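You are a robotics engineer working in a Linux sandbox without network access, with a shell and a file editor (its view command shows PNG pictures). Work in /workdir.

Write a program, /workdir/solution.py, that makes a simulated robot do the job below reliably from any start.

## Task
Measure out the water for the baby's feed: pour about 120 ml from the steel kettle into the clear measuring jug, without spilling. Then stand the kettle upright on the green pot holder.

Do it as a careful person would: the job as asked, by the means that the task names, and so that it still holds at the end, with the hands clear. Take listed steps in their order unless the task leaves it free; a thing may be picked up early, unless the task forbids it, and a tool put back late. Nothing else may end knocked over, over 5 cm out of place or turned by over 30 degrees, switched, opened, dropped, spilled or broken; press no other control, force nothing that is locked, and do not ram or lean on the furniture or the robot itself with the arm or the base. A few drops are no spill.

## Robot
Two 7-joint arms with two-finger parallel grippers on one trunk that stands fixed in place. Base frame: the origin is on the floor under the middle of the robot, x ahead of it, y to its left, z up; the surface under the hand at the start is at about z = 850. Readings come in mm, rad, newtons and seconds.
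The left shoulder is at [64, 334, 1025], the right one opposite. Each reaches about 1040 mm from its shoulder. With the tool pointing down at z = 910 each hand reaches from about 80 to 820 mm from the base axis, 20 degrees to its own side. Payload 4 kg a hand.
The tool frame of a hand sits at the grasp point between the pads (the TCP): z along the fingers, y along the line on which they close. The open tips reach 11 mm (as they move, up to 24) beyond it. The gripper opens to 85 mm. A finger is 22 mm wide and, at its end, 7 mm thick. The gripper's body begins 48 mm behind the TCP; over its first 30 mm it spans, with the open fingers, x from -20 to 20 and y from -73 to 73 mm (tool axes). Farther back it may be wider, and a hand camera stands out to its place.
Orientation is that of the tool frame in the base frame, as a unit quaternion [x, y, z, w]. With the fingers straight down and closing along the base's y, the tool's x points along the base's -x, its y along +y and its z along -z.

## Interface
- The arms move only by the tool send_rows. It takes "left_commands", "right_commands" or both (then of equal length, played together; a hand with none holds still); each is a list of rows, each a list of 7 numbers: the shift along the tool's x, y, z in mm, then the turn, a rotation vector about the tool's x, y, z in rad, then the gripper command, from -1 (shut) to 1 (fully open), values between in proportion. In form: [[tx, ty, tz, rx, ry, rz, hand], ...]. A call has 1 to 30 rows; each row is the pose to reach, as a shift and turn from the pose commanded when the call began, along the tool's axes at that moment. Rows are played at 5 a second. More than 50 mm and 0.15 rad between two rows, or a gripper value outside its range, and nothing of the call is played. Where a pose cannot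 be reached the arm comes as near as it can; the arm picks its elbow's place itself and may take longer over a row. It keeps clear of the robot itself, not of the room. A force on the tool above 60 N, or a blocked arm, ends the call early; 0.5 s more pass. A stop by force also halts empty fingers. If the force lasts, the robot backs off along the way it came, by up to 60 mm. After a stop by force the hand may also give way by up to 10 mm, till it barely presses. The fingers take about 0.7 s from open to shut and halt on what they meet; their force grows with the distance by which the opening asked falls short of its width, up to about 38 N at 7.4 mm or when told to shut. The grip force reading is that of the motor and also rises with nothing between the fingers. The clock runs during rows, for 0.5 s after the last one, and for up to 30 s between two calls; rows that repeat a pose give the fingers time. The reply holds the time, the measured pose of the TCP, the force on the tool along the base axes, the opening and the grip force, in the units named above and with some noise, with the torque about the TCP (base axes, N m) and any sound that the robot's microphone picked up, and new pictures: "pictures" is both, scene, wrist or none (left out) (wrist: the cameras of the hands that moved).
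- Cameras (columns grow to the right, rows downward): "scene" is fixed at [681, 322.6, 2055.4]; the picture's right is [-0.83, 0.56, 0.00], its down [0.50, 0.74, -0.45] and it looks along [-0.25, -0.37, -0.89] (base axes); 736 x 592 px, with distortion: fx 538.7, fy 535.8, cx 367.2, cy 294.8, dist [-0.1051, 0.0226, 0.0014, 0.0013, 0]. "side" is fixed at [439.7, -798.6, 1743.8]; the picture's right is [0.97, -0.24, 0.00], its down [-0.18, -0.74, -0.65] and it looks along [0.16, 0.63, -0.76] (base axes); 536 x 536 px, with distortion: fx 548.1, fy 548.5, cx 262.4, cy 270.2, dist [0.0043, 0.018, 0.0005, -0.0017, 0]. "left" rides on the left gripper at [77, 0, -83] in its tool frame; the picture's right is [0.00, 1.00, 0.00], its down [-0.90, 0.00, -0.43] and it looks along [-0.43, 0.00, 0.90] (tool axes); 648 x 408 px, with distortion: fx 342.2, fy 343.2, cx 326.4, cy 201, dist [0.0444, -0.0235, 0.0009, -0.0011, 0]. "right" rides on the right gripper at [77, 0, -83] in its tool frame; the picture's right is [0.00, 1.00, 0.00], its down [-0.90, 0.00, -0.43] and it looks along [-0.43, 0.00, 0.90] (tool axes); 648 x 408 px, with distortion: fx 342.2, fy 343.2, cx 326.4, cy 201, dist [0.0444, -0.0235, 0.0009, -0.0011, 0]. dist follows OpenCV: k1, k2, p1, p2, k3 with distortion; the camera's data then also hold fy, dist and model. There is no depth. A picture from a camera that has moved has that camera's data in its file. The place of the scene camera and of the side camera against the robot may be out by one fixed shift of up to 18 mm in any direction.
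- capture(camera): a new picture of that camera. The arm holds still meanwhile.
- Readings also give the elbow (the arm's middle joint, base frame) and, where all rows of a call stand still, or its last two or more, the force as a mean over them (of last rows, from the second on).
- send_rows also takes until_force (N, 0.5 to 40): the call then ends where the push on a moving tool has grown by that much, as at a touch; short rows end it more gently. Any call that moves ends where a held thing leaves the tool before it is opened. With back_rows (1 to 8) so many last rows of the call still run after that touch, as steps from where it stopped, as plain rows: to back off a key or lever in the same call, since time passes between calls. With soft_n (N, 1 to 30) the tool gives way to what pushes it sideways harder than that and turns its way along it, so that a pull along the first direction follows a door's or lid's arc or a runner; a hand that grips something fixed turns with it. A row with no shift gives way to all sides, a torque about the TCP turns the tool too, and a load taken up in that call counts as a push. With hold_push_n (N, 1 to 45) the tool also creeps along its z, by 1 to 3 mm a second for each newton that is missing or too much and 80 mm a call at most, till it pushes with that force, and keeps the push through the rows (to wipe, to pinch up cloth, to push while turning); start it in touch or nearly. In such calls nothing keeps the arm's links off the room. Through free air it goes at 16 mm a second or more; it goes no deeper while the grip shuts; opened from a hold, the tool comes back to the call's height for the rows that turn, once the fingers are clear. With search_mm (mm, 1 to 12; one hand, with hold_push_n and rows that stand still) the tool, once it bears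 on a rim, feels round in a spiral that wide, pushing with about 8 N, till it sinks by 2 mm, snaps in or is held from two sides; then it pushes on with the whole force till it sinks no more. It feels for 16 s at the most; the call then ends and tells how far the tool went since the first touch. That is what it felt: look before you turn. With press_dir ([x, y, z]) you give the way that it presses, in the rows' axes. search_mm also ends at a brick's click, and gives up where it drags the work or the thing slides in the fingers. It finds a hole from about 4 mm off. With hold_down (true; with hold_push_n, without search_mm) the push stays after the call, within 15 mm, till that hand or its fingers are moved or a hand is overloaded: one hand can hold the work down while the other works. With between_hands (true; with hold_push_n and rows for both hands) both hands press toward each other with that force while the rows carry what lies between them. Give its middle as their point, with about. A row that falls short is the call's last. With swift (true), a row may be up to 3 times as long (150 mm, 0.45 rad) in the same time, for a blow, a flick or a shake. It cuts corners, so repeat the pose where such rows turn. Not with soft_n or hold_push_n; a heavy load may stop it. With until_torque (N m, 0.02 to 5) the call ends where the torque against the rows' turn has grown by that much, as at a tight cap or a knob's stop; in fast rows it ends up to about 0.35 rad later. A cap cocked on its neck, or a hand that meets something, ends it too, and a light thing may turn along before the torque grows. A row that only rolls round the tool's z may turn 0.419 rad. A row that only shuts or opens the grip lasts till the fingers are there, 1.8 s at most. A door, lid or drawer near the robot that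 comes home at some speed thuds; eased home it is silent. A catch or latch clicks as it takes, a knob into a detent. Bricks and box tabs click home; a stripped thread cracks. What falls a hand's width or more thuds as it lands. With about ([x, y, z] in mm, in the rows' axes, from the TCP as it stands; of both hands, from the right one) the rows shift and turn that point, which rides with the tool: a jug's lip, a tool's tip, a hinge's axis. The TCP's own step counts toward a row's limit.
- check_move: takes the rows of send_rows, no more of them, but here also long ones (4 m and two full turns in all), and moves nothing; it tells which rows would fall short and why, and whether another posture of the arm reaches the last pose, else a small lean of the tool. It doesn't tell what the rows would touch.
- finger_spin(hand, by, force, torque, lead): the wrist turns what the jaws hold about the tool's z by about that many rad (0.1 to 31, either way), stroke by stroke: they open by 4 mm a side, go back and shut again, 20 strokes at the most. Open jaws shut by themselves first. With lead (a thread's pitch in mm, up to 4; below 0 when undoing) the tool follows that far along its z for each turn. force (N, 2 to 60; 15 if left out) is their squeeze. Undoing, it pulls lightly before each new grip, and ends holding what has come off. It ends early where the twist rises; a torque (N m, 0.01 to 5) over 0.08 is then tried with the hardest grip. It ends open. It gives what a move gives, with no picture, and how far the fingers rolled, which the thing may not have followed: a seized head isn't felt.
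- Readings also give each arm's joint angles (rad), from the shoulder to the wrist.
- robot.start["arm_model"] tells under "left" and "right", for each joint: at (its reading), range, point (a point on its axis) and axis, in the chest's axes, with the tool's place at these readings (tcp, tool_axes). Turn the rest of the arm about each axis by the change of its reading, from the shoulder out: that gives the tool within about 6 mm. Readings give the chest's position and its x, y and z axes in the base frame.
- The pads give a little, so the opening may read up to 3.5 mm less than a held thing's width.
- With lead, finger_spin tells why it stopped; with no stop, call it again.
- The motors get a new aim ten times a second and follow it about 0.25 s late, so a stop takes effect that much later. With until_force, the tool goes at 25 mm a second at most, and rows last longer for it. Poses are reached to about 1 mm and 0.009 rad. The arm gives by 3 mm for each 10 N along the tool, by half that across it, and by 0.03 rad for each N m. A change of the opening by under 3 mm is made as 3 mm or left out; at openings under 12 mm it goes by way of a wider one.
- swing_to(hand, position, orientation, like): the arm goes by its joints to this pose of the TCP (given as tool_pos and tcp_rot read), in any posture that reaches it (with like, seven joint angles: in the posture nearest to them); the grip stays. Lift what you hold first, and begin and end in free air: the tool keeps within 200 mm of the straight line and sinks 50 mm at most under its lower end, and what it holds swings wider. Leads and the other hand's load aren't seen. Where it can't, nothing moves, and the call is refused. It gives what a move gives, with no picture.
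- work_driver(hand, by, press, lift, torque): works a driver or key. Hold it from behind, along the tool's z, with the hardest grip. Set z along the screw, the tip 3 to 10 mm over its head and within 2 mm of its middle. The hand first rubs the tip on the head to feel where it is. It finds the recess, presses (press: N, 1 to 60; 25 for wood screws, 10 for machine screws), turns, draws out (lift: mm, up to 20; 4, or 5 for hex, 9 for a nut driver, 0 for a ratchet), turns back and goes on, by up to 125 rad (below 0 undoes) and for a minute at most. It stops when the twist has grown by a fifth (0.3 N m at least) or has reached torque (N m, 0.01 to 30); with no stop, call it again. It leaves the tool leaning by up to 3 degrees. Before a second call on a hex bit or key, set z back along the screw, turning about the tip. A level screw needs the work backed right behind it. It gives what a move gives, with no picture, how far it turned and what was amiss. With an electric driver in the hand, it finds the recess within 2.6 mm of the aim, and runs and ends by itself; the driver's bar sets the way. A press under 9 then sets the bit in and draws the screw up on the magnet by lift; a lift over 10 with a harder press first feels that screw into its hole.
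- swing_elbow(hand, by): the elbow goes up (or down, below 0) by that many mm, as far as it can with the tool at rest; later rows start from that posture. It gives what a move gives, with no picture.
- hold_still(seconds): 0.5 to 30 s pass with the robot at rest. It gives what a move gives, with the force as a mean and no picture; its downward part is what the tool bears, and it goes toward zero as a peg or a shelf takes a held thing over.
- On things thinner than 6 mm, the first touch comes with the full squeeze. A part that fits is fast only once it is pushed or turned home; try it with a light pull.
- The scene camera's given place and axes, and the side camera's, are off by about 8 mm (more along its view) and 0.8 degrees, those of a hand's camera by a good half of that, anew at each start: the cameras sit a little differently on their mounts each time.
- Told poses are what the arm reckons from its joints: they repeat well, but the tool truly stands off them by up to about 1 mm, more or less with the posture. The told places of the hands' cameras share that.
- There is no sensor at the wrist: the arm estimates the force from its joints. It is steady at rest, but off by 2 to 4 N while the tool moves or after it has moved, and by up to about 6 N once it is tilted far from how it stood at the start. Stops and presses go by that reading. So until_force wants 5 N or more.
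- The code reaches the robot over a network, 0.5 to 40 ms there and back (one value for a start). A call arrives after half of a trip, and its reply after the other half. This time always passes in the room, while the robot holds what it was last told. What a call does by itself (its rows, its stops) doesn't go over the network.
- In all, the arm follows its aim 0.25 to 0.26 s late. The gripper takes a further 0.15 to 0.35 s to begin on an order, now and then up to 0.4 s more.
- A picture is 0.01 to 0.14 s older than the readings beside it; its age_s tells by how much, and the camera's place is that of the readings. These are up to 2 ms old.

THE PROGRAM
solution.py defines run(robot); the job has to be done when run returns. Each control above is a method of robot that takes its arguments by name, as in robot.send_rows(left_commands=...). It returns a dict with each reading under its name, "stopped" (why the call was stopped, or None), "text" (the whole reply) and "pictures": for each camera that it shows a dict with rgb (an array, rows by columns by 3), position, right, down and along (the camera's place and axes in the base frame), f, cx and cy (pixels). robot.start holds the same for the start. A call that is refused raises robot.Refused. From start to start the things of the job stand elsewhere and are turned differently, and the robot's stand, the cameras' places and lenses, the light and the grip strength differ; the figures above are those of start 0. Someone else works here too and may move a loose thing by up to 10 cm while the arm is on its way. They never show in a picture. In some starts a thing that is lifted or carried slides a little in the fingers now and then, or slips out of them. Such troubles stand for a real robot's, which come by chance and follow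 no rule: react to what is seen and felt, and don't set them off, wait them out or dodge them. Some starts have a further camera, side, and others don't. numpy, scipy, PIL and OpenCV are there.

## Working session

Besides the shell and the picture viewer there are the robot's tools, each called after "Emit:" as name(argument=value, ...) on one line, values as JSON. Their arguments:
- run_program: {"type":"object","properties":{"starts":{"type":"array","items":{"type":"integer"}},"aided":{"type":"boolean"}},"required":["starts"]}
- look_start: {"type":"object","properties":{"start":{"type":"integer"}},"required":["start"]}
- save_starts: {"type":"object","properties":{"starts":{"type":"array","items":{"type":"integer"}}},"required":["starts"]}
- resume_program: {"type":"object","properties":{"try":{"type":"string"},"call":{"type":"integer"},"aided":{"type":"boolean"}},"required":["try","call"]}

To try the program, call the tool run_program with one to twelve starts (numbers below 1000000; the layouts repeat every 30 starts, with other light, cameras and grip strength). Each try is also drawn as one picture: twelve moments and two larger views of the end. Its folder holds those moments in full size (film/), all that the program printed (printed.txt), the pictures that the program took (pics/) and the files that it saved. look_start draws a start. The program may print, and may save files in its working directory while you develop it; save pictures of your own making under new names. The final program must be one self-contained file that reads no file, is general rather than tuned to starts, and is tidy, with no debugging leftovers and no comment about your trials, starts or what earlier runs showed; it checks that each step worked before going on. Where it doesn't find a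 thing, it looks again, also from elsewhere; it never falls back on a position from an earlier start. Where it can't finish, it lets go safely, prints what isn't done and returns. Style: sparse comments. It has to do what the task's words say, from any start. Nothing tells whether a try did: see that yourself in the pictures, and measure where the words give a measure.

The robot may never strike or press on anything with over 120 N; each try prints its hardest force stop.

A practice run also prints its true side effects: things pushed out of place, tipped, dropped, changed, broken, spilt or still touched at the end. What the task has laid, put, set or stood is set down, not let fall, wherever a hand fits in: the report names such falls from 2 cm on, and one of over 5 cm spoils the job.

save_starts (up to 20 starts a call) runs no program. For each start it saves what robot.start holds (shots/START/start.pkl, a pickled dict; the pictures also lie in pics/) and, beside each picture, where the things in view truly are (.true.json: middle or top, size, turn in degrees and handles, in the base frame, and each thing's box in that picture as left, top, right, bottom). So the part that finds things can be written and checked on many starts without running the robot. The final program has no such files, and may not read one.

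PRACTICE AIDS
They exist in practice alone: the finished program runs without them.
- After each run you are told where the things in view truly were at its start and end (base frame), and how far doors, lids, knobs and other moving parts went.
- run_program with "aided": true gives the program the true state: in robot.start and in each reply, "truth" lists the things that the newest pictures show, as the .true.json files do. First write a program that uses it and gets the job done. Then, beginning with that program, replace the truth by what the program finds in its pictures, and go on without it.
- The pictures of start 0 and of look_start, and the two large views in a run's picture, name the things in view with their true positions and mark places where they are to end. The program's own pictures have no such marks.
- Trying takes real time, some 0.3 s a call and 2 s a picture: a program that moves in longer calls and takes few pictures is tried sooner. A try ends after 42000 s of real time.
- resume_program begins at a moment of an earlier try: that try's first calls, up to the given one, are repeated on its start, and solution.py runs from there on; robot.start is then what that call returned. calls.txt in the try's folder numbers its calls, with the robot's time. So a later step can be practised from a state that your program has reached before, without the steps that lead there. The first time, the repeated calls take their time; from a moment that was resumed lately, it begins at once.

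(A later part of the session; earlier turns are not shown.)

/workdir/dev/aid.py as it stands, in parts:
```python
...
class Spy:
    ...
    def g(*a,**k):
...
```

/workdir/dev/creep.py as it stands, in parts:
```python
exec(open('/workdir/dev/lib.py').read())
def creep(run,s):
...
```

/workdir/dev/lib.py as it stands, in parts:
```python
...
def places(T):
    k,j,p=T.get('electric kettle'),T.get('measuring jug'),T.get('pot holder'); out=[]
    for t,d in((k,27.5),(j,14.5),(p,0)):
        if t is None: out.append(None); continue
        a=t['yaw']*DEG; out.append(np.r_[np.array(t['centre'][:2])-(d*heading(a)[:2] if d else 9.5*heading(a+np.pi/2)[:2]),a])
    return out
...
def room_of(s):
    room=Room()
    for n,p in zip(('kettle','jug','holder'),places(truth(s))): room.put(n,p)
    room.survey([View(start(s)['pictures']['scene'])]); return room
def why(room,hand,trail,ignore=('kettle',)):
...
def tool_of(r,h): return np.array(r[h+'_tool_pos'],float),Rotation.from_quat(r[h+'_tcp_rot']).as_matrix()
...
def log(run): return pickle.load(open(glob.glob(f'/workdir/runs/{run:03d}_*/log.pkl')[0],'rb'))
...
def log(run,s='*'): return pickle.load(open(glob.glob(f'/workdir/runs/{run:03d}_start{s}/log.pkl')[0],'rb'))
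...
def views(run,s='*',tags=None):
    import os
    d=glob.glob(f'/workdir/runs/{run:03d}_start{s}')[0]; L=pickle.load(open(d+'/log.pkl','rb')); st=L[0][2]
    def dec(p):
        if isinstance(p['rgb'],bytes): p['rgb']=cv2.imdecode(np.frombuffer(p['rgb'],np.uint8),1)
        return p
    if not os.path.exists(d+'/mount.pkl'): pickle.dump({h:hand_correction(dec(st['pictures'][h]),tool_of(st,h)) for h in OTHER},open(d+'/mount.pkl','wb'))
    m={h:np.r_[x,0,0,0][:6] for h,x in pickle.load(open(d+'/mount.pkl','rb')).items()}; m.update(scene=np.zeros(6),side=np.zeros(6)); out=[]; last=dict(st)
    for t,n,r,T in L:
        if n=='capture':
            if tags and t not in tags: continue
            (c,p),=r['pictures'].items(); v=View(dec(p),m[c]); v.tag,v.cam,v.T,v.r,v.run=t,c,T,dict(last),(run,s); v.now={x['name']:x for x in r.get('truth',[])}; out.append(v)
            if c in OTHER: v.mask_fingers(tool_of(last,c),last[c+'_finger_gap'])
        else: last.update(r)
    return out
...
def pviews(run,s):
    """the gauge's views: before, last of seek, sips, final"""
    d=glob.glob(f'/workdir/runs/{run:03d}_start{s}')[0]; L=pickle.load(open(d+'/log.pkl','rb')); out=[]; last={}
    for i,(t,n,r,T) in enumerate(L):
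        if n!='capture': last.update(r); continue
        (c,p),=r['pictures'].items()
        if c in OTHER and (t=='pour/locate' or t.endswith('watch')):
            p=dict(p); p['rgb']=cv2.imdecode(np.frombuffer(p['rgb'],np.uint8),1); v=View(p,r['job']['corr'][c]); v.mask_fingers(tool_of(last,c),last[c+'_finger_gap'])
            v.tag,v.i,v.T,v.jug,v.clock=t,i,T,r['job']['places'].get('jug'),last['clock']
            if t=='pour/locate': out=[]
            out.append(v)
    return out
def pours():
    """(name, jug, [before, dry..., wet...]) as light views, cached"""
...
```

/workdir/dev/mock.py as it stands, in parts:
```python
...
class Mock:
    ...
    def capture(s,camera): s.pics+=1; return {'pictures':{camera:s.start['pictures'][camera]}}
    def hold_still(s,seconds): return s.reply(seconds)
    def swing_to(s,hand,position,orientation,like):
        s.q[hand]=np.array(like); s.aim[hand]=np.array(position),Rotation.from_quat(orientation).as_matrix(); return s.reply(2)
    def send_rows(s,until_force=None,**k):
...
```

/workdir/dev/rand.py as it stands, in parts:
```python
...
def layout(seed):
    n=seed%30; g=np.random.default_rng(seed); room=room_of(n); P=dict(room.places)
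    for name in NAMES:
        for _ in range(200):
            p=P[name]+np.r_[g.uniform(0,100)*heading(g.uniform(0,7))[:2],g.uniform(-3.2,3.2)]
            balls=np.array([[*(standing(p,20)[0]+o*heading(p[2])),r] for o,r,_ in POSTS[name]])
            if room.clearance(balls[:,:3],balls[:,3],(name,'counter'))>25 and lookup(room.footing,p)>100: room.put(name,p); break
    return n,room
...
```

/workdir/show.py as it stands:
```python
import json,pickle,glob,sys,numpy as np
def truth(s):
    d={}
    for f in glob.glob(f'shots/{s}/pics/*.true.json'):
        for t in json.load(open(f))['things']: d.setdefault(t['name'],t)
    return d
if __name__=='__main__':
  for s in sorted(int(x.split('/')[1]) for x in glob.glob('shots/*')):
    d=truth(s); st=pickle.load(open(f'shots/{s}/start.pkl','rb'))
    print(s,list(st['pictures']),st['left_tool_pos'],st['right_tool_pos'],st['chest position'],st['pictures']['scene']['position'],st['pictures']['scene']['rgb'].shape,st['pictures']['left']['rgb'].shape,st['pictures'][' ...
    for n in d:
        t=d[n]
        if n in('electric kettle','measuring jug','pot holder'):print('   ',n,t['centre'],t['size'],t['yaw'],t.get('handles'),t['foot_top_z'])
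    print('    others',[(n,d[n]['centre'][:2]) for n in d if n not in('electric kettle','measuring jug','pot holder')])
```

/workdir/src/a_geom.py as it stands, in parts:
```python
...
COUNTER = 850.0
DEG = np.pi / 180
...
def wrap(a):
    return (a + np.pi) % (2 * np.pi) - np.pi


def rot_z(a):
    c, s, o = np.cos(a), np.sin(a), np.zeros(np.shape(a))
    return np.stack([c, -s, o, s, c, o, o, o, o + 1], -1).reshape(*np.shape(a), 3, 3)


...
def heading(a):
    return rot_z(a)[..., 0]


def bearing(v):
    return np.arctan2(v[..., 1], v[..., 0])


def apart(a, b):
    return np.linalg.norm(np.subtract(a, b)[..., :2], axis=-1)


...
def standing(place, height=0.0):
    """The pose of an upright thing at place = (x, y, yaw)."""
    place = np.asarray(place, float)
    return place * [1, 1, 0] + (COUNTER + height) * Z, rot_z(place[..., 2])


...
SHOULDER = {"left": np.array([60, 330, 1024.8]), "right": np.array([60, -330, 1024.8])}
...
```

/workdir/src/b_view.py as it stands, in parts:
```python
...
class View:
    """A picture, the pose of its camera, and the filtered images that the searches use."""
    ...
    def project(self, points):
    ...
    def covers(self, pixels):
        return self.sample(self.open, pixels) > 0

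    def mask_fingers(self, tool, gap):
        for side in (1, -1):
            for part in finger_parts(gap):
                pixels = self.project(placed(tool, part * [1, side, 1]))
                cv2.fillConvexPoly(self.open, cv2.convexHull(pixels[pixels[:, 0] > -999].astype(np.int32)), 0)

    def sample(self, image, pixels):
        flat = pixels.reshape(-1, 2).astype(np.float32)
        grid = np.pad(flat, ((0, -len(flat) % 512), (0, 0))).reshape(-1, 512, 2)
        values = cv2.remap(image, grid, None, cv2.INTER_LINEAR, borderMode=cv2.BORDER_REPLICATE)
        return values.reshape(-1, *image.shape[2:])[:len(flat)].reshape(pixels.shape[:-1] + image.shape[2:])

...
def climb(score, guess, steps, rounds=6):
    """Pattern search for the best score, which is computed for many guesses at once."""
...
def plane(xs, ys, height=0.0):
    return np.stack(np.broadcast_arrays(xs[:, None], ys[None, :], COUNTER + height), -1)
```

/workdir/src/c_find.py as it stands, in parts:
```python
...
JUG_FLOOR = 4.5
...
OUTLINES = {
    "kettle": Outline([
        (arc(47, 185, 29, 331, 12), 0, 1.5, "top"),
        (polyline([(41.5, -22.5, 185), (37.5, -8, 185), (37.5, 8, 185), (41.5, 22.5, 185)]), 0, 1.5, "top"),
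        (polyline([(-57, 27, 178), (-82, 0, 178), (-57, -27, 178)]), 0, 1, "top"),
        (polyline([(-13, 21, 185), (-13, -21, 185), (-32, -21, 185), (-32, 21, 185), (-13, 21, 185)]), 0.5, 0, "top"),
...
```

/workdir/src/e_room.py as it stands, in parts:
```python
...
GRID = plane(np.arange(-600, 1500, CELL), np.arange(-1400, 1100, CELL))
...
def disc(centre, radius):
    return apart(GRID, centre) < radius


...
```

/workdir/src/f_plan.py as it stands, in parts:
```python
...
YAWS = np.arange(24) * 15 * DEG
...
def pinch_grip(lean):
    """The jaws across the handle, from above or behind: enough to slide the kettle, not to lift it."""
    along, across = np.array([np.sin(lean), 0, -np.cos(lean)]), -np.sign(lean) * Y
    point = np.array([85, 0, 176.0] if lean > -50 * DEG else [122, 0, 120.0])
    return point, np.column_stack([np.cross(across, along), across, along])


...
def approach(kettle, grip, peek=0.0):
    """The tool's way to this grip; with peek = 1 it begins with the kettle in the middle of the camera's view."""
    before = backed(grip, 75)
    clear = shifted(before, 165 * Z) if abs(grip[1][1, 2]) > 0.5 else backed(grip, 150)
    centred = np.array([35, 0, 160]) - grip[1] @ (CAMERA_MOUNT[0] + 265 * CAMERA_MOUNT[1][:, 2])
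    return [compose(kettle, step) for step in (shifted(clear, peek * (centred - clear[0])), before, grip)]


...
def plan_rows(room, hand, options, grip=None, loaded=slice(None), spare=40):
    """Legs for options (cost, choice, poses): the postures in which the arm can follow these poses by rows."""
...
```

View /workdir/pics/m.png

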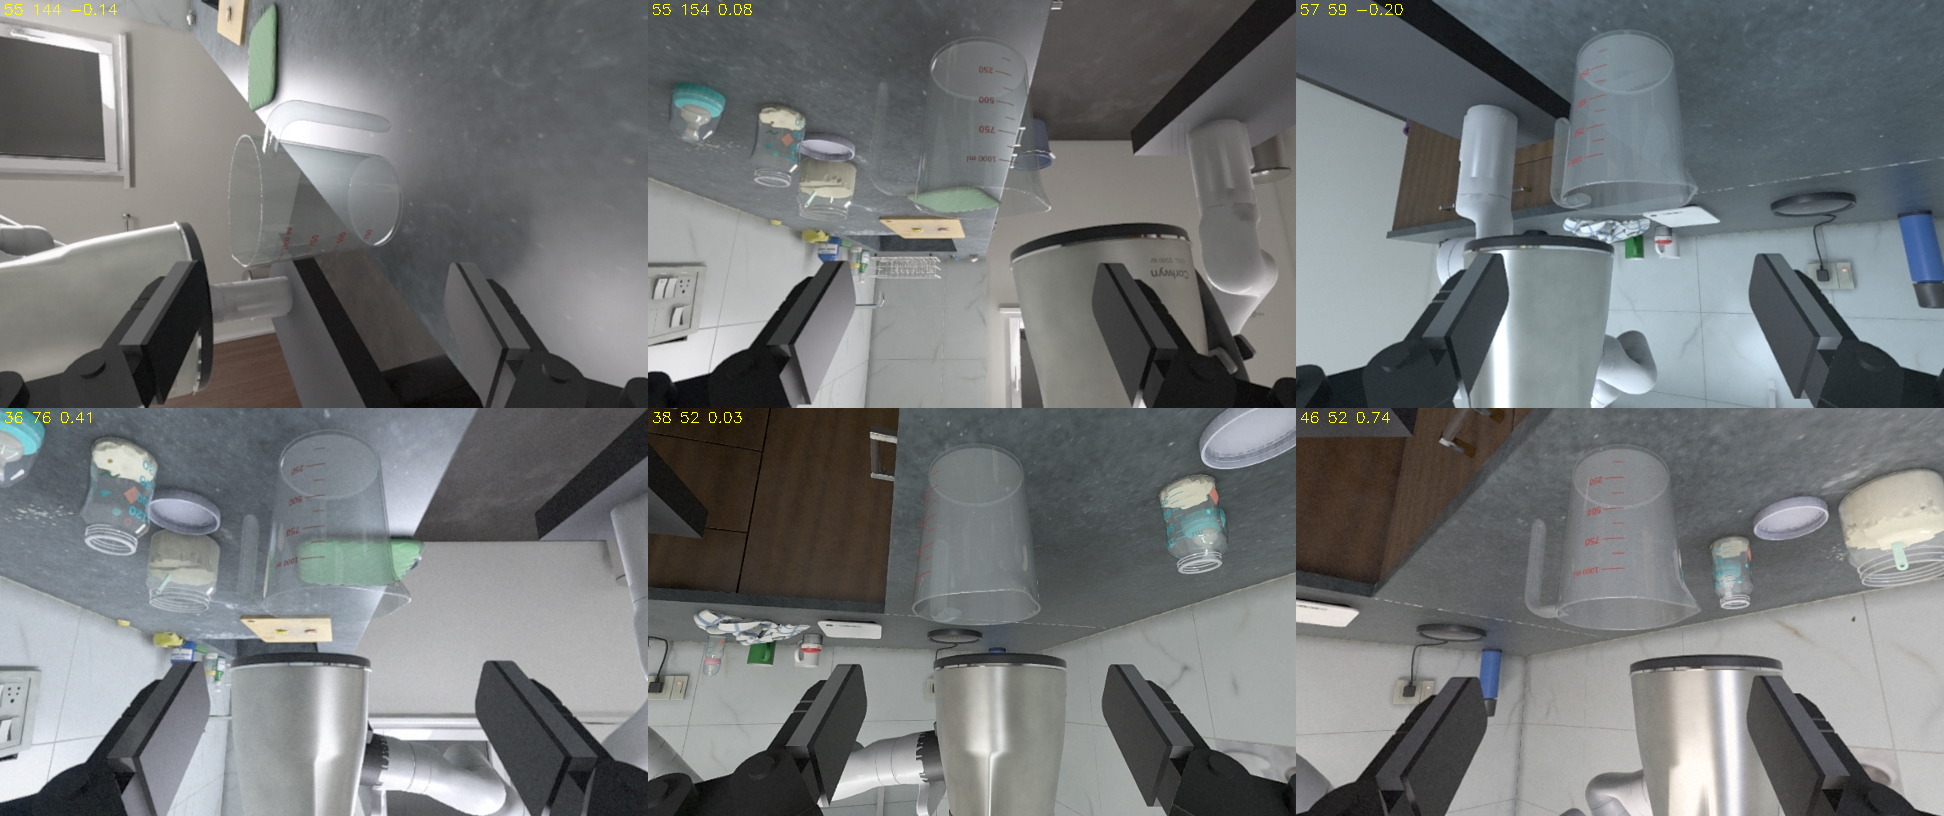

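```bash
cd /workdir; tail -2 runs/021_start46/calls.txt; cat build.sh; cat > dev/e3.py <<'E'


def run(robot):
    r = robot.hold_still(seconds=0.5)
    T = {t['name']: t for t in robot.capture(camera='scene')['truth']}
    t = T['measuring jug']; jug = np.array(t['centre'][:2]) - 14.5 * heading(t['yaw'] * DEG)[:2]
    print(jug)
    hand = 'right'
    push = heading(bearing(-np.r_[jug, 0]))
    R = rot_z(bearing(push)) @ np.diag([-1., 1, -1])
    p = np.r_[jug, 1150] - 130 * push
    r = robot.swing_to(hand=hand, position=p.tolist(), orientation=Rotation.from_matrix(R).as_quat().tolist())
    for path in ([-175 * Z * k / 8 for k in range(1, 9)], [push * 12 * k for k in range(1, 26)], [200 * Z * k / 6 for k in range(1, 7)]):
        r = robot.send_rows(right_commands=[[*(R.T @ d), 0, 0, 0, -1] for d in path])
        print(r['stopped'], r['right_tool_pos'])
    robot.hold_still(seconds=6)
E
cp solution.py /tmp/solution_keep.py; cat src/a_geom.py dev/e3.py > solution.py; python3 -c "import solution"
```

```text
218 282.5 s swing_to
219 285.6 s swing_to
cd /workdir; cat src/[a-y]_*.py "$@" > solution.py
```

Emit:
resume_program(try="021_start46", call=219, aided=true)

```text
start 46: the program ran to its end; ended at 305 s after 7 calls; force stops 0; side effects: jug tipped; spilled 112 ml or g; jug was pushed out of place; jug was dropped, not set down; something was spilt; picture: runs/022_start46/film.png
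truly, at the start (base frame, mm): electric kettle middle [446.0, -923.0, 946.0], turned -121.0 degrees; measuring jug middle [414.0, -406.0, 922.0], turned -162.0 degrees; pot holder middle [787.0, -175.0, 856.0], turned -91.0 degrees
truly, at the end (base frame, mm): electric kettle middle [767.0, -207.0, 957.0], turned -106.0 degrees; measuring jug middle [258.0, -222.0, 48.0], turned 129.0 degrees; pot holder middle [789.0, -175.0, 856.0], turned -91.0 degrees
truly, parts that move: kettle lid turns from 0 (shut) to 80 (open) degrees: -0 at the start, -0 to -0 on the way, -0 at the end; kettle switch turns from 0 (shut) to 12 (open) degrees: 0 at the start, 0 to 0 on the way, 0 at the end; right socket switch turns from -7 (shut) to 7 (open) degrees: -7 at the start, -7 to -7 on the way, -7 at the end; left socket switch turns from -7 (shut) to 7 (open) degrees: -7 at the start, -7 to -7 on the way, -7 at the end; sink light switch turns from -7 (shut) to 7 (open) degrees: -7 at the start, -7 to -7 on the way, -7 at the end
[ 427.79031949 -401.51925358]
None [523.0, -490.5, 975.4]
None [303.9, -285.8, 974.8]
None [303.6, -285.2, 1175.3]
```

```bash
cd /workdir; cp /tmp/solution_keep.py solution.py; ls runs/022_start46 runs/022_start46/film runs/022_start46/pics
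```

```text
runs/022_start46:
calls.txt
film
film.png
pics
printed.txt
solution.py

runs/022_start46/film:
00_0s.png
01_23s.png
02_44s.png
03_68s.png
04_89s.png
05_107s.png
06_139s.png
07_167s.png
08_196s.png
09_232s.png
10_276s.png
11_305s.png

runs/022_start46/pics:
253_scene.json
253_scene.png
```

View /workdir/runs/022_start46/film.png

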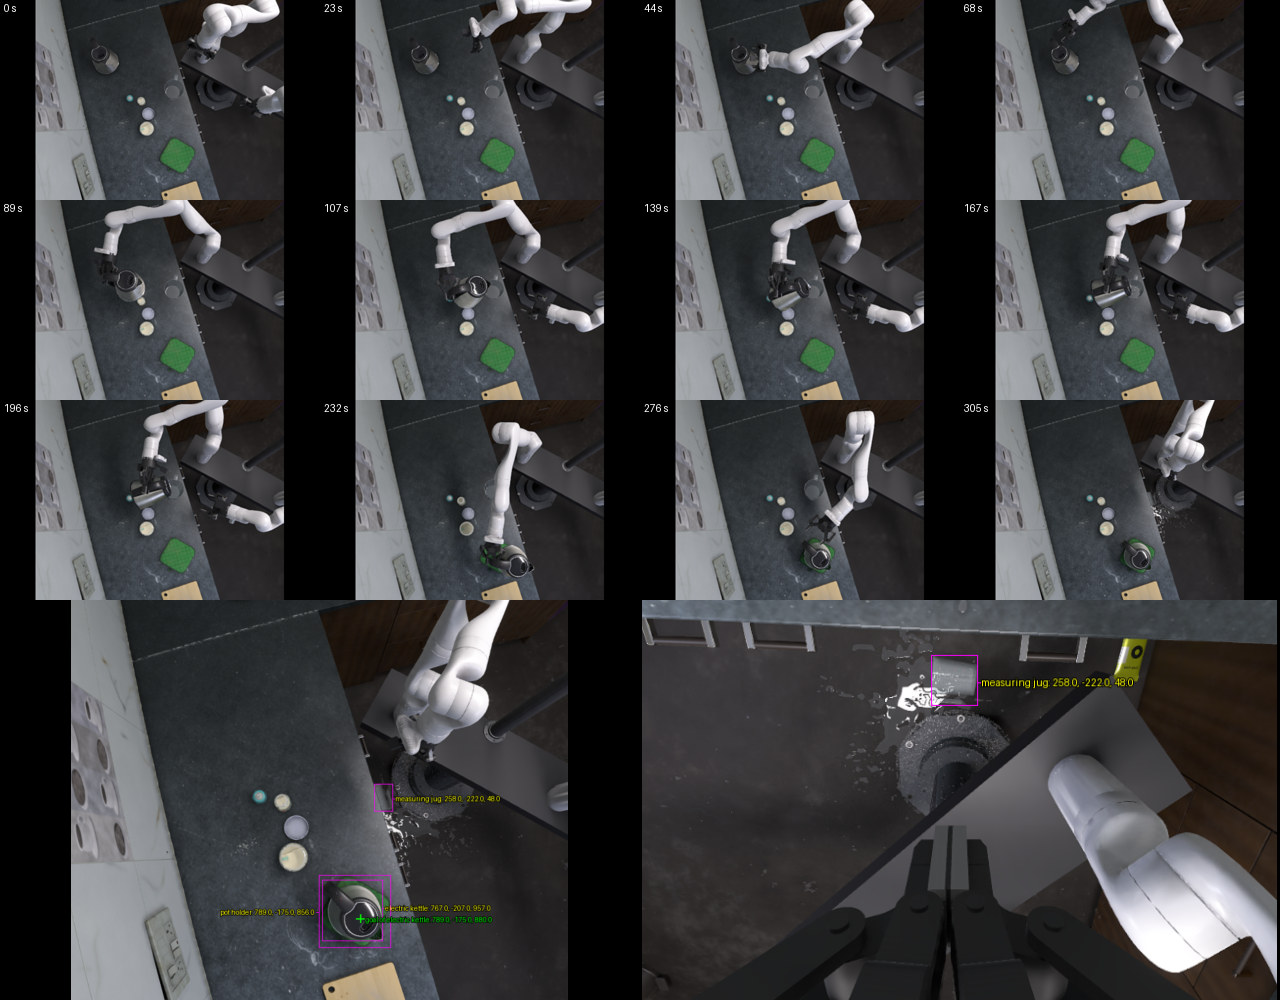

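```bash
cd /workdir; export OMP_NUM_THREADS=1; cat > src/d_level.py <<'E'


ML_PER_MM = 6.9


def jug_as_seen(view, place):
    """The jug's pose near this place as the view has it, which takes up the camera's small errors, and its match."""
    frame = standing(place)[1]

    def score(feet, blur):
        return OUTLINES["jug"].match(view, (feet, np.broadcast_to(frame, (len(feet), 3, 3))), blur)

    feet = standing(place)[0] + np.array(list(product(np.arange(-12.0, 13, 2), repeat=3)))
    feet = feet[np.argsort(-score(feet, 1.4))[:10]]
    foot, match = max((climb(lambda f: score(f, 0.9), foot, np.ones(3), 3) for foot in feet), key=lambda fit: fit[1])
    return (foot, frame), match


class Gauge:
    """Reads the water in the jug from a camera at rest: what is added shows as a band on the near wall."""

    def __init__(self, before, jug, ml):
        self.before, self.ml = before, ml
        self.pose, self.match = jug_as_seen(before, jug)
        floor = self.pose[0] + JUG_FLOOR * Z
        self.depths = np.arange(-9, 36, 0.25)
        depth = self.depths[:, None, None] + ml / ML_PER_MM
        around = heading(bearing(before.eye - floor) + np.linspace(-42, 42, 43) * DEG)
        self.wall = floor + (46.5 + 0.07 * depth) * around + depth * Z
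        self.floor = floor + plane(*[np.arange(-40.0, 41)] * 2, -COUNTER)

    def jug_in_place(self, view):
        return OUTLINES["jug"].match(view, (self.pose[0][None], self.pose[1][None]), 0.9)[0] > 0.3 * self.match

    def change(self, view, points):
        now, then = (v.sample(v.light, v.project(points)) for v in (view, self.before))
        return now - then

    def speckle(self, view):
        """How much the jug's floor has changed in fine detail, as it does with the first drops."""
        change = self.change(view, self.floor)
        fine = cv2.GaussianBlur(change, (0, 0), 0.9) - cv2.GaussianBlur(change, (0, 0), 4)
        return np.percentile(np.abs(fine[apart(self.floor, self.pose[0]) < 39]), 97)

    def band(self, change):
        """The (contrast, thickness) of the widest plateau with sharp edges all along the wall."""
        step = np.roll(change, -6, 0) - np.roll(change, 6, 0)
        profile = np.median(change, 1)
        rise, fall = np.percentile(step, 30, axis=1), np.percentile(-step, 30, axis=1)
        slope = np.gradient(profile)
        bottom = np.where(np.abs(self.depths + 1) < 5, rise, -1).argmax()
        bottom += slope[bottom - 4:bottom + 5].argmax() - 4
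        for top in range(len(profile) - 13, bottom + 6, -1):
            if slope[top] == slope[top - 6:top + 7].min():
                lowest = profile[min(bottom + 5, top - 4):top - 3].min() - profile[top + 6:top + 12].mean()
                contrast = min(rise[bottom], fall[top], 1.5 * lowest)
                if contrast > max(0.05, 0.25 * rise[bottom]):
                    return contrast, self.depths[top] - self.depths[bottom]
        return 0.0, 0.0

    def read(self, view):
        """The water in the jug, or None if no band shows."""
        change = cv2.GaussianBlur(self.change(view, self.wall), (0, 0), 1.5)
        contrast, thickness = max(self.band(change), self.band(-change))
        return self.ml + ML_PER_MM * thickness if contrast else None
E
cat > /tmp/a.py <<'E'
exec(open('/workdir/dev/lib.py').read())
ims=[]
for name,jug,W in pours():
    t=time.time(); g=Gauge(W[0],jug,0); row=[]
    out=[]
    for v in W[2:]:
        c=cv2.GaussianBlur(g.change(v,g.wall),(0,0),1.5); a,b=g.band(c),g.band(-c)
        out.append('%.0f(%.2f)'%(a[1]*ML_PER_MM,a[0])+('!%.0f(%.2f)'%(b[1]*ML_PER_MM,b[0]) if b[0] else '')+('' if g.jug_in_place(v) else 'MOVED'))
    print(name,'%.2f'%g.match,(g.pose[0]-standing(jug)[0]).round(),'sp %.3f %.3f'%(g.speckle(W[1]),g.speckle(W[2])),*out,'%.1fs'%(time.time()-t))
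    f=[]
    for d in (25,40,70,100):
        f.append(max(jug_as_seen(W[0],jug+d*heading(a))[1] for a in YAWS[::4]))
    print('      false',np.round(f,2))
E
python3 /tmp/a.py
```

```text
20/0 0.56 [-0. -2. -1.] sp 0.036 0.070 0(0.00) 53(0.19) 90(0.20) 119(0.23) 122(0.20) 0.1s
      false [0.56 0.19 0.09 0.09]
20/15 0.79 [0. 0. 0.] sp 0.032 0.072 0(0.00) 0(0.00) 52(0.21) 102(0.23) 116(0.22) 117(0.22) 0.1s
      false [0.6  0.3  0.13 0.12]
20/2 0.54 [0. 0. 0.] sp 0.035 0.112 0(0.00) 16(0.07) 50(0.22) 86(0.22) 114(0.23) 129(0.18) 162(0.16) 155(0.16) 0.1s
      false [0.47 0.23 0.14 0.09]
20/21 0.60 [-1. -1.  1.] sp 0.013 0.082 0(0.00) 0(0.00) 43(0.22) 72(0.25) 110(0.26) 114(0.21) 0.1s
      false [0.32 0.13 0.1  0.06]
20/7 0.89 [-0.  1.  0.] sp 0.011 0.068 0(0.00) 0(0.00) 12(0.12) 86(0.29) 121(0.29) 119(0.30) 0.1s
      false [0.55 0.31 0.22 0.13]
21/31 0.82 [ 0. -0. -0.] sp 0.019 0.096 0(0.00) 0(0.00) 28(0.21) 85(0.24) 85(0.24) 0.1s
      false [0.8  0.3  0.15 0.14]
21/36 0.48 [ 1. -3.  2.] sp 0.030 0.056 0(0.00) 0(0.00) 26(0.17) 0(0.00) 0.1s
      false [0.42 0.16 0.11 0.11]
21/38 0.81 [ 0. -2. -2.] sp 0.023 0.063 0(0.00) 0(0.00) 0(0.00) 50(0.25) 79(0.27) 112(0.26) 114(0.24) 0.1s
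      false [0.8  0.43 0.14 0.17]
21/43 0.78 [ 0. -2. -1.] sp 0.026 0.055 0(0.00) 0(0.00) 0(0.00) 71(0.21) 90(0.20) 100(0.18) 112(0.22) 110(0.22) 0.1s
      false [0.76 0.28 0.08 0.1 ]
21/46 0.84 [ 0. -1. -0.] sp 0.025 0.078 0(0.00) 0(0.00) 17(0.17) 67(0.25) 95(0.25) 109(0.24) 117(0.22) 117(0.22) 0.1s
      false [0.83 0.38 0.09 0.07]
21/52 0.75 [0. 0. 0.] sp 0.011 0.068 0(0.00) 0(0.00) 38(0.06) 67(0.21) 112(0.21) 112(0.20) 0.1s
      false [0.74 0.3  0.11 0.11]
21/57 0.46 [-5. -6. -2.] sp 0.014 0.094 0(0.00) 0(0.00) 66(0.26) 90(0.26) 112(0.26) 114(0.24) 116(0.23) 0.1s
      false [0.46 0.15 0.12 0.13]
```

```bash
cd /workdir; export OMP_NUM_THREADS=1; cat > /tmp/a.py <<'E'
exec(open('/workdir/dev/lib.py').read())
def glare(g,v,room,jug):
    bg=np.percentile(v.sample(v.light,v.project(g.wall[36:100])),(10,50,90))
    P=GRID[disc(jug,330)&~disc(jug,70)&(room.footing>10)]; uv=v.project(P); L=v.sample(v.light,uv)[v.covers(uv)]
    return bg-np.percentile(L,25),np.exp(bg[1])-12
for name,jug,W in pours():
    g=Gauge(W[0],jug,0); c=cv2.GaussianBlur(g.change(W[-1],g.wall),(0,0),1.5)
    print(name,*glare(g,W[0],room_of(int(name.split('/')[1])%30),jug),'%.2f'%g.band(c)[0])
L=log(21,55); last={}
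for i,(t,n,r,T) in enumerate(L):
    if n!='capture': last.update(r); continue
    if t=='pour/locate':
        (c,p),=r['pictures'].items(); v=View(p,r['job']['corr'][c]); v.mask_fingers(tool_of(last,c),last[c+'_finger_gap'])
        jug=r['job']['places']['jug']; g=Gauge(v,jug,0); print(i,'%.2f'%g.match,(g.pose[0]-standing(jug)[0]).round(),*glare(g,v,room_of(25),jug))
E
python3 /tmp/a.py
```

```text
20/0 [0.44 0.54 0.58] 88.71384016241447 0.20
20/15 [0.3  0.36 0.4 ] 82.58041239577719 0.22
20/2 [0.3  0.41 0.46] 97.93978575044449 0.16
20/21 [0.3  0.36 0.4 ] 100.99906682253439 0.21
20/7 [0.45 0.54 0.57] 99.13482929628418 0.30
21/31 [0.41 0.47 0.5 ] 87.00310229823053 0.24
21/36 [0.18 0.25 0.32] 95.87843605303216 0.00
21/38 [0.4  0.48 0.51] 85.84965789045287 0.24
21/43 [0.42 0.51 0.54] 85.3500834560355 0.22
21/46 [0.39 0.43 0.46] 103.15266107701139 0.22
21/52 [0.31 0.42 0.45] 113.51773357826893 0.20
21/57 [0.35 0.49 0.54] 102.60285550305684 0.23
144 0.51 [-2.  6. -3.] [0.08 0.21 0.36] 84.6638937226011
154 0.32 [-4. -1.  0.] [0.2  0.27 0.36] 78.38675128890574
164 0.32 [-2. -2.  0.] [0.19 0.26 0.35] 82.43363747514894
174 0.32 [-2. -1.  0.] [0.19 0.26 0.35] 81.8925882863189
```

```bash
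cd /workdir; export OMP_NUM_THREADS=1; cat dev/rand.py; grep -B3 -A0 'ml 0 \|off [0-9][0-9][0-9]' /tmp/rand.txt | grep -v 'Trouble\|Not done\|^--' | cut -c1-200 | head -40; cat > /tmp/a.py <<'E'
exec(open('/workdir/dev/lib.py').read())
for s in range(30):
    k,j,h=places(truth(s)); print(s,'K',k[:2].round(),'%4.0f'%(k[2]/DEG),'d sh %4.0f'%min(apart(k,x) for x in SHOULDER.values()),'grip d %4.0f'%min(apart(k+126*heading(k[2]),x) for x in SHOULDER.values()),'rel %4.0f'%(wrap(k[2]-bearing(k))/DEG),'J',j[:2].round(),'H',h[:2].round())
E
python3 /tmp/a.py
```

```text
__name__='x'; exec(open('/workdir/dev/mock.py').read())
real=Room.survey
def layout(seed):
    n=seed%30; g=np.random.default_rng(seed); room=room_of(n); P=dict(room.places)
    for name in NAMES:
        for _ in range(200):
            p=P[name]+np.r_[g.uniform(0,100)*heading(g.uniform(0,7))[:2],g.uniform(-3.2,3.2)]
            balls=np.array([[*(standing(p,20)[0]+o*heading(p[2])),r] for o,r,_ in POSTS[name]])
            if room.clearance(balls[:,:3],balls[:,3],(name,'counter'))>25 and lookup(room.footing,p)>100: room.put(name,p); break
    return n,room
for seed in map(int,sys.argv[1:]):
    Room.survey=real; n,room=layout(seed)
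    def survey(s,views): s.layers['room']=room.layers['room']; s.footing,s.off_counter=room.footing,room.off_counter
    Room.survey=survey; print('seed',seed,*['%s %d'%(p[:2].round(),wrap(p[2])/DEG) for p in room.places.values()]); trial(n,dict(room.places))
29 ml 0 off 763 t 158 calls 105 pics 83 cpu 70 take tow back_off search search search take tow back_off search search search take tow back_off search search search take tow back_off search search sear
25 ml 0 off 651 t 140 calls 96 pics 83 cpu 45 take tow back_off search search search take tow back_off search search search take tow back_off search search search take tow back_off search search searc
8 ml 0 off 794 t 140 calls 96 pics 83 cpu 45 take tow back_off search search search take tow back_off search search search take tow back_off search search search take tow back_off search search search
15 ml 0 off 805 t 122 calls 87 pics 83 cpu 40 take tow back_off search search search take tow back_off search search search take tow back_off search search search take tow back_off search search searc
17 ml 0 off 711 t 140 calls 96 pics 83 cpu 43 take tow back_off search search search take tow back_off search search search take tow back_off search search search take tow back_off search search searc
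25 ml 0 off 800 t 140 calls 96 pics 83 cpu 48 take tow back_off search search search take tow back_off search search search take tow back_off search search search take tow back_off search search searc
29 ml 0 off 650 t 158 calls 105 pics 83 cpu 45 take tow back_off search search search take tow back_off search search search take tow back_off search search search take tow back_off search search sear
3 ml 0 off 778 t 140 calls 96 pics 83 cpu 53 take tow back_off search search search take tow back_off search search search take tow back_off search search search take tow back_off search search search
5 ml 0 off 609 t 140 calls 96 pics 83 cpu 56 take tow back_off search search search take tow back_off search search search take tow back_off search search search take tow back_off search search search
8 ml 0 off 689 t 140 calls 96 pics 83 cpu 56 take tow back_off search search search take tow back_off search search search take tow back_off search search search take tow back_off search search search
17 ml 0 off 779 t 158 calls 105 pics 83 cpu 44 take tow back_off search search search take tow back_off search search search take tow back_off search search search take tow back_off search search sear
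18 ml 0 off 620 t 140 calls 96 pics 83 cpu 48 take tow back_off search search search take tow back_off search search search take tow back_off search search search take tow back_off search search searc
25 ml 0 off 611 t 140 calls 96 pics 83 cpu 44 take tow back_off search search search take tow back_off search search search take tow back_off search search search take tow back_off search search searc
Poured about 118 ml.
2 ml 118 off 376 t 162 calls 118 pics 99 cpu 40 take pour 10 66 101 113 118 118 put_on_ho put_aside back_off put_on_ho put_aside back_off put_on_ho put_aside back_off put_on_ho put_aside back_off put_
5 ml 0 off 645 t 140 calls 96 pics 83 cpu 54 take tow back_off search search search take tow back_off search search search take tow back_off search search search take tow back_off search search search
7 ml 0 off 935 t 176 calls 114 pics 83 cpu 36 take tow back_off search search search take tow back_off search search search take tow back_off search search search take tow back_off search search searc
0 K [ 722. -319.]  -14 d sh  662 grip d  785 rel   10 J [ 287. -279.] H [381. 324.]
1 K [ 875. -273.] -102 d sh  817 grip d  791 rel  -85 J [ 579. -140.] H [620. 486.]
2 K [ 730. -326.]   67 d sh  670 grip d  729 rel   91 J [622. 113.] H [604. 404.]
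3 K [ 850. -333.] -157 d sh  790 grip d  676 rel -136 J [589.  -6.] H [632. 394.]
4 K [ 654. -280.]   74 d sh  596 grip d  652 rel   97 J [553.  86.] H [539. 316.]
5 K [ 785. -275.]  153 d sh  727 grip d  622 rel  172 J [597. -18.] H [606. 321.]
6 K [ 829. -161.]  -23 d sh  787 grip d  893 rel  -12 J [609.  88.] H [567. 322.]
7 K [1013. -334.] -143 d sh  953 grip d  856 rel -125 J [ 595. -178.] H [589. 410.]
8 K [ 897. -273.]  -85 d sh  839 grip d  850 rel  -68 J [622.  33.] H [647. 356.]
9 K [ 735. -265.] -162 d sh  678 grip d  556 rel -142 J [593.  21.] H [624. 343.]
10 K [ 660. -149.]  -86 d sh  627 grip d  611 rel  -73 J [674.  55.] H [652. 280.]
11 K [ 795. -200.]   63 d sh  746 grip d  828 rel   77 J [597.  99.] H [591. 421.]
12 K [ 795. -336.]  -19 d sh  735 grip d  855 rel    4 J [ 411. -235.] H [445. 345.]
13 K [ 731. -269.] -130 d sh  673 grip d  591 rel -110 J [ 312. -133.] H [405. 328.]
14 K [ 674. -410.]  -52 d sh  619 grip d  715 rel  -21 J [368.  -6.] H [335. 296.]
15 K [ 548. -956.] -173 d sh  794 grip d  737 rel -113 J [ 496. -338.] H [ 812. -224.]
16 K [ 460. -899.] -121 d sh  696 grip d  756 rel  -58 J [ 428. -401.] H [ 778. -175.]
17 K [ 939. -244.] -118 d sh  883 grip d  820 rel -103 J [600. -19.] H [798. 448.]
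18 K [ 742. -261.] -122 d sh  685 grip d  616 rel -103 J [686. -18.] H [641. 359.]
19 K [ 587. -852.]   52 d sh  742 grip d  738 rel  107 J [ 358. -512.] H [756. -97.]
20 K [ 726. -309.]  180 d sh  667 grip d  541 rel -157 J [668.  40.] H [634. 258.]
21 K [ 709. -330.]   -7 d sh  649 grip d  774 rel   18 J [468.  42.] H [544. 380.]
22 K [ 644. -212.]  116 d sh  596 grip d  577 rel  134 J [693.  98.] H [626. 443.]
23 K [ 742. -225.]  170 d sh  690 grip d  572 rel -173 J [626.  75.] H [622. 417.]
24 K [ 771. -310.] -120 d sh  711 grip d  654 rel  -98 J [365. -45.] H [407. 351.]
25 K [ 966. -169.] -121 d sh  920 grip d  843 rel -111 J [550. -18.] H [603. 472.]
26 K [ 606. -283.] -155 d sh  548 grip d  432 rel -130 J [527. -43.] H [571. 317.]
27 K [ 805. -317.]  175 d sh  746 grip d  620 rel -163 J [ 437. -191.] H [485. 277.]
28 K [ 718. -369.]  180 d sh  659 grip d  533 rel -153 J [593. 112.] H [608. 350.]
29 K [ 855. -316.] -105 d sh  795 grip d  770 rel  -85 J [610. -70.] H [793. 339.]
```

```bash
cd /workdir; export OMP_NUM_THREADS=1; awk '/^seed/{s=$0} /ml 0 off|off [0-9][0-9][0-9]/{print s}' /tmp/rand.txt | cut -c1-100; cat > /tmp/a.py <<'E'
import sys
seeds=[int(l.split()[1]) for l in open('/tmp/bad.txt')]; sys.argv=sys.argv[:1]
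exec(open('/workdir/dev/rand.py').read())
def pinches(room):
    k=room.places['kettle']; out=[]
    for hand,lean in product(SHOULDER,np.array([45,25,-10,-35,-65])*DEG):
        grip=pinch_grip(lean); legs=plan_rows(room,hand,[(0,None,approach(standing(k),grip,0))])
        if legs: out.append('%s%.0f:%.1f'%(hand[0],lean/DEG,legs[0].cost))
    return 'sh %.0f grip %.0f rel %.0f'%(min(apart(k,x) for x in SHOULDER.values()),min(apart(k+126*heading(k[2]),x) for x in SHOULDER.values()),wrap(k[2]-bearing(k))/DEG),out
for s in (25,7,17,6): print(s,*pinches(room_of(s)))
for seed in seeds:
    n,room=layout(seed); print(seed,n,*pinches(room))
E
awk '/^seed/{s=$0} /ml 0 off/{print s}' /tmp/rand.txt > /tmp/bad.txt; python3 /tmp/a.py
```

```text
seed 119 [ 893. -404.] 11 [666. -64.] -25 [793. 353.] -125
seed 145 [ 948. -112.] 14 [571. -20.] 54 [621. 451.] -151
seed 158 [ 962. -344.] -50 [669.  54.] -9 [694. 403.] 156
seed 165 [ 558. -949.] 9 [ 468. -430.] -26 [ 777. -175.] -113
seed 167 [ 937. -255.] -90 [647. -82.] -85 [844. 450.] -76
seed 175 [ 918. -199.] 82 [641. -35.] 148 [596. 534.] 74
seed 179 [ 943. -289.] 64 [670. -67.] 62 [802. 345.] -90
seed 183 [ 945. -330.] -87 [594. -12.] 163 [685. 403.] -152
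seed 185 [ 767. -288.] 101 [613. -46.] -60 [623. 304.] -10
seed 188 [ 900. -282.] 38 [671.  72.] -47 [702. 379.] 153
seed 197 [1005. -310.] -8 [697.  -4.] -176 [810. 444.] 66
seed 198 [ 810. -301.] 86 [726. -58.] 29 [674. 304.] -28
seed 205 [964. -79.] -2 [586.  10.] -54 [700. 472.] -25
seed 212 [ 703. -276.] 60 [596.  17.] 158 [638. 425.] -2
seed 215 [ 871. -247.] -25 [622.   5.] -145 [614. 345.] 142
seed 217 [1043. -415.] -58 [ 615. -242.] 43 [632. 425.] 156
25 sh 920 grip 843 rel -111 ['r-65:2.3']
7 sh 953 grip 856 rel -125 ['r-65:0.1']
17 sh 883 grip 820 rel -103 []
6 sh 787 grip 893 rel -12 ['r45:0.1']
119 29 sh 837 grip 958 rel 36 []
145 25 sh 914 grip 1040 rel 22 []
158 8 sh 902 grip 989 rel -30 []
165 15 sh 794 grip 863 rel 69 []
167 17 sh 880 grip 877 rel -76 []
175 25 sh 868 grip 910 rel 95 []
179 29 sh 884 grip 950 rel 81 []
183 3 sh 885 grip 899 rel -69 []
185 5 sh 708 grip 700 rel 123 []
188 8 sh 841 grip 947 rel 56 []
197 17 sh 945 grip 1070 rel 9 []
198 18 sh 751 grip 773 rel 107 []
205 25 sh 938 grip 1059 rel 2 []
215 5 sh 815 grip 925 rel -10 []
217 7 sh 987 grip 1067 rel -37 []
```

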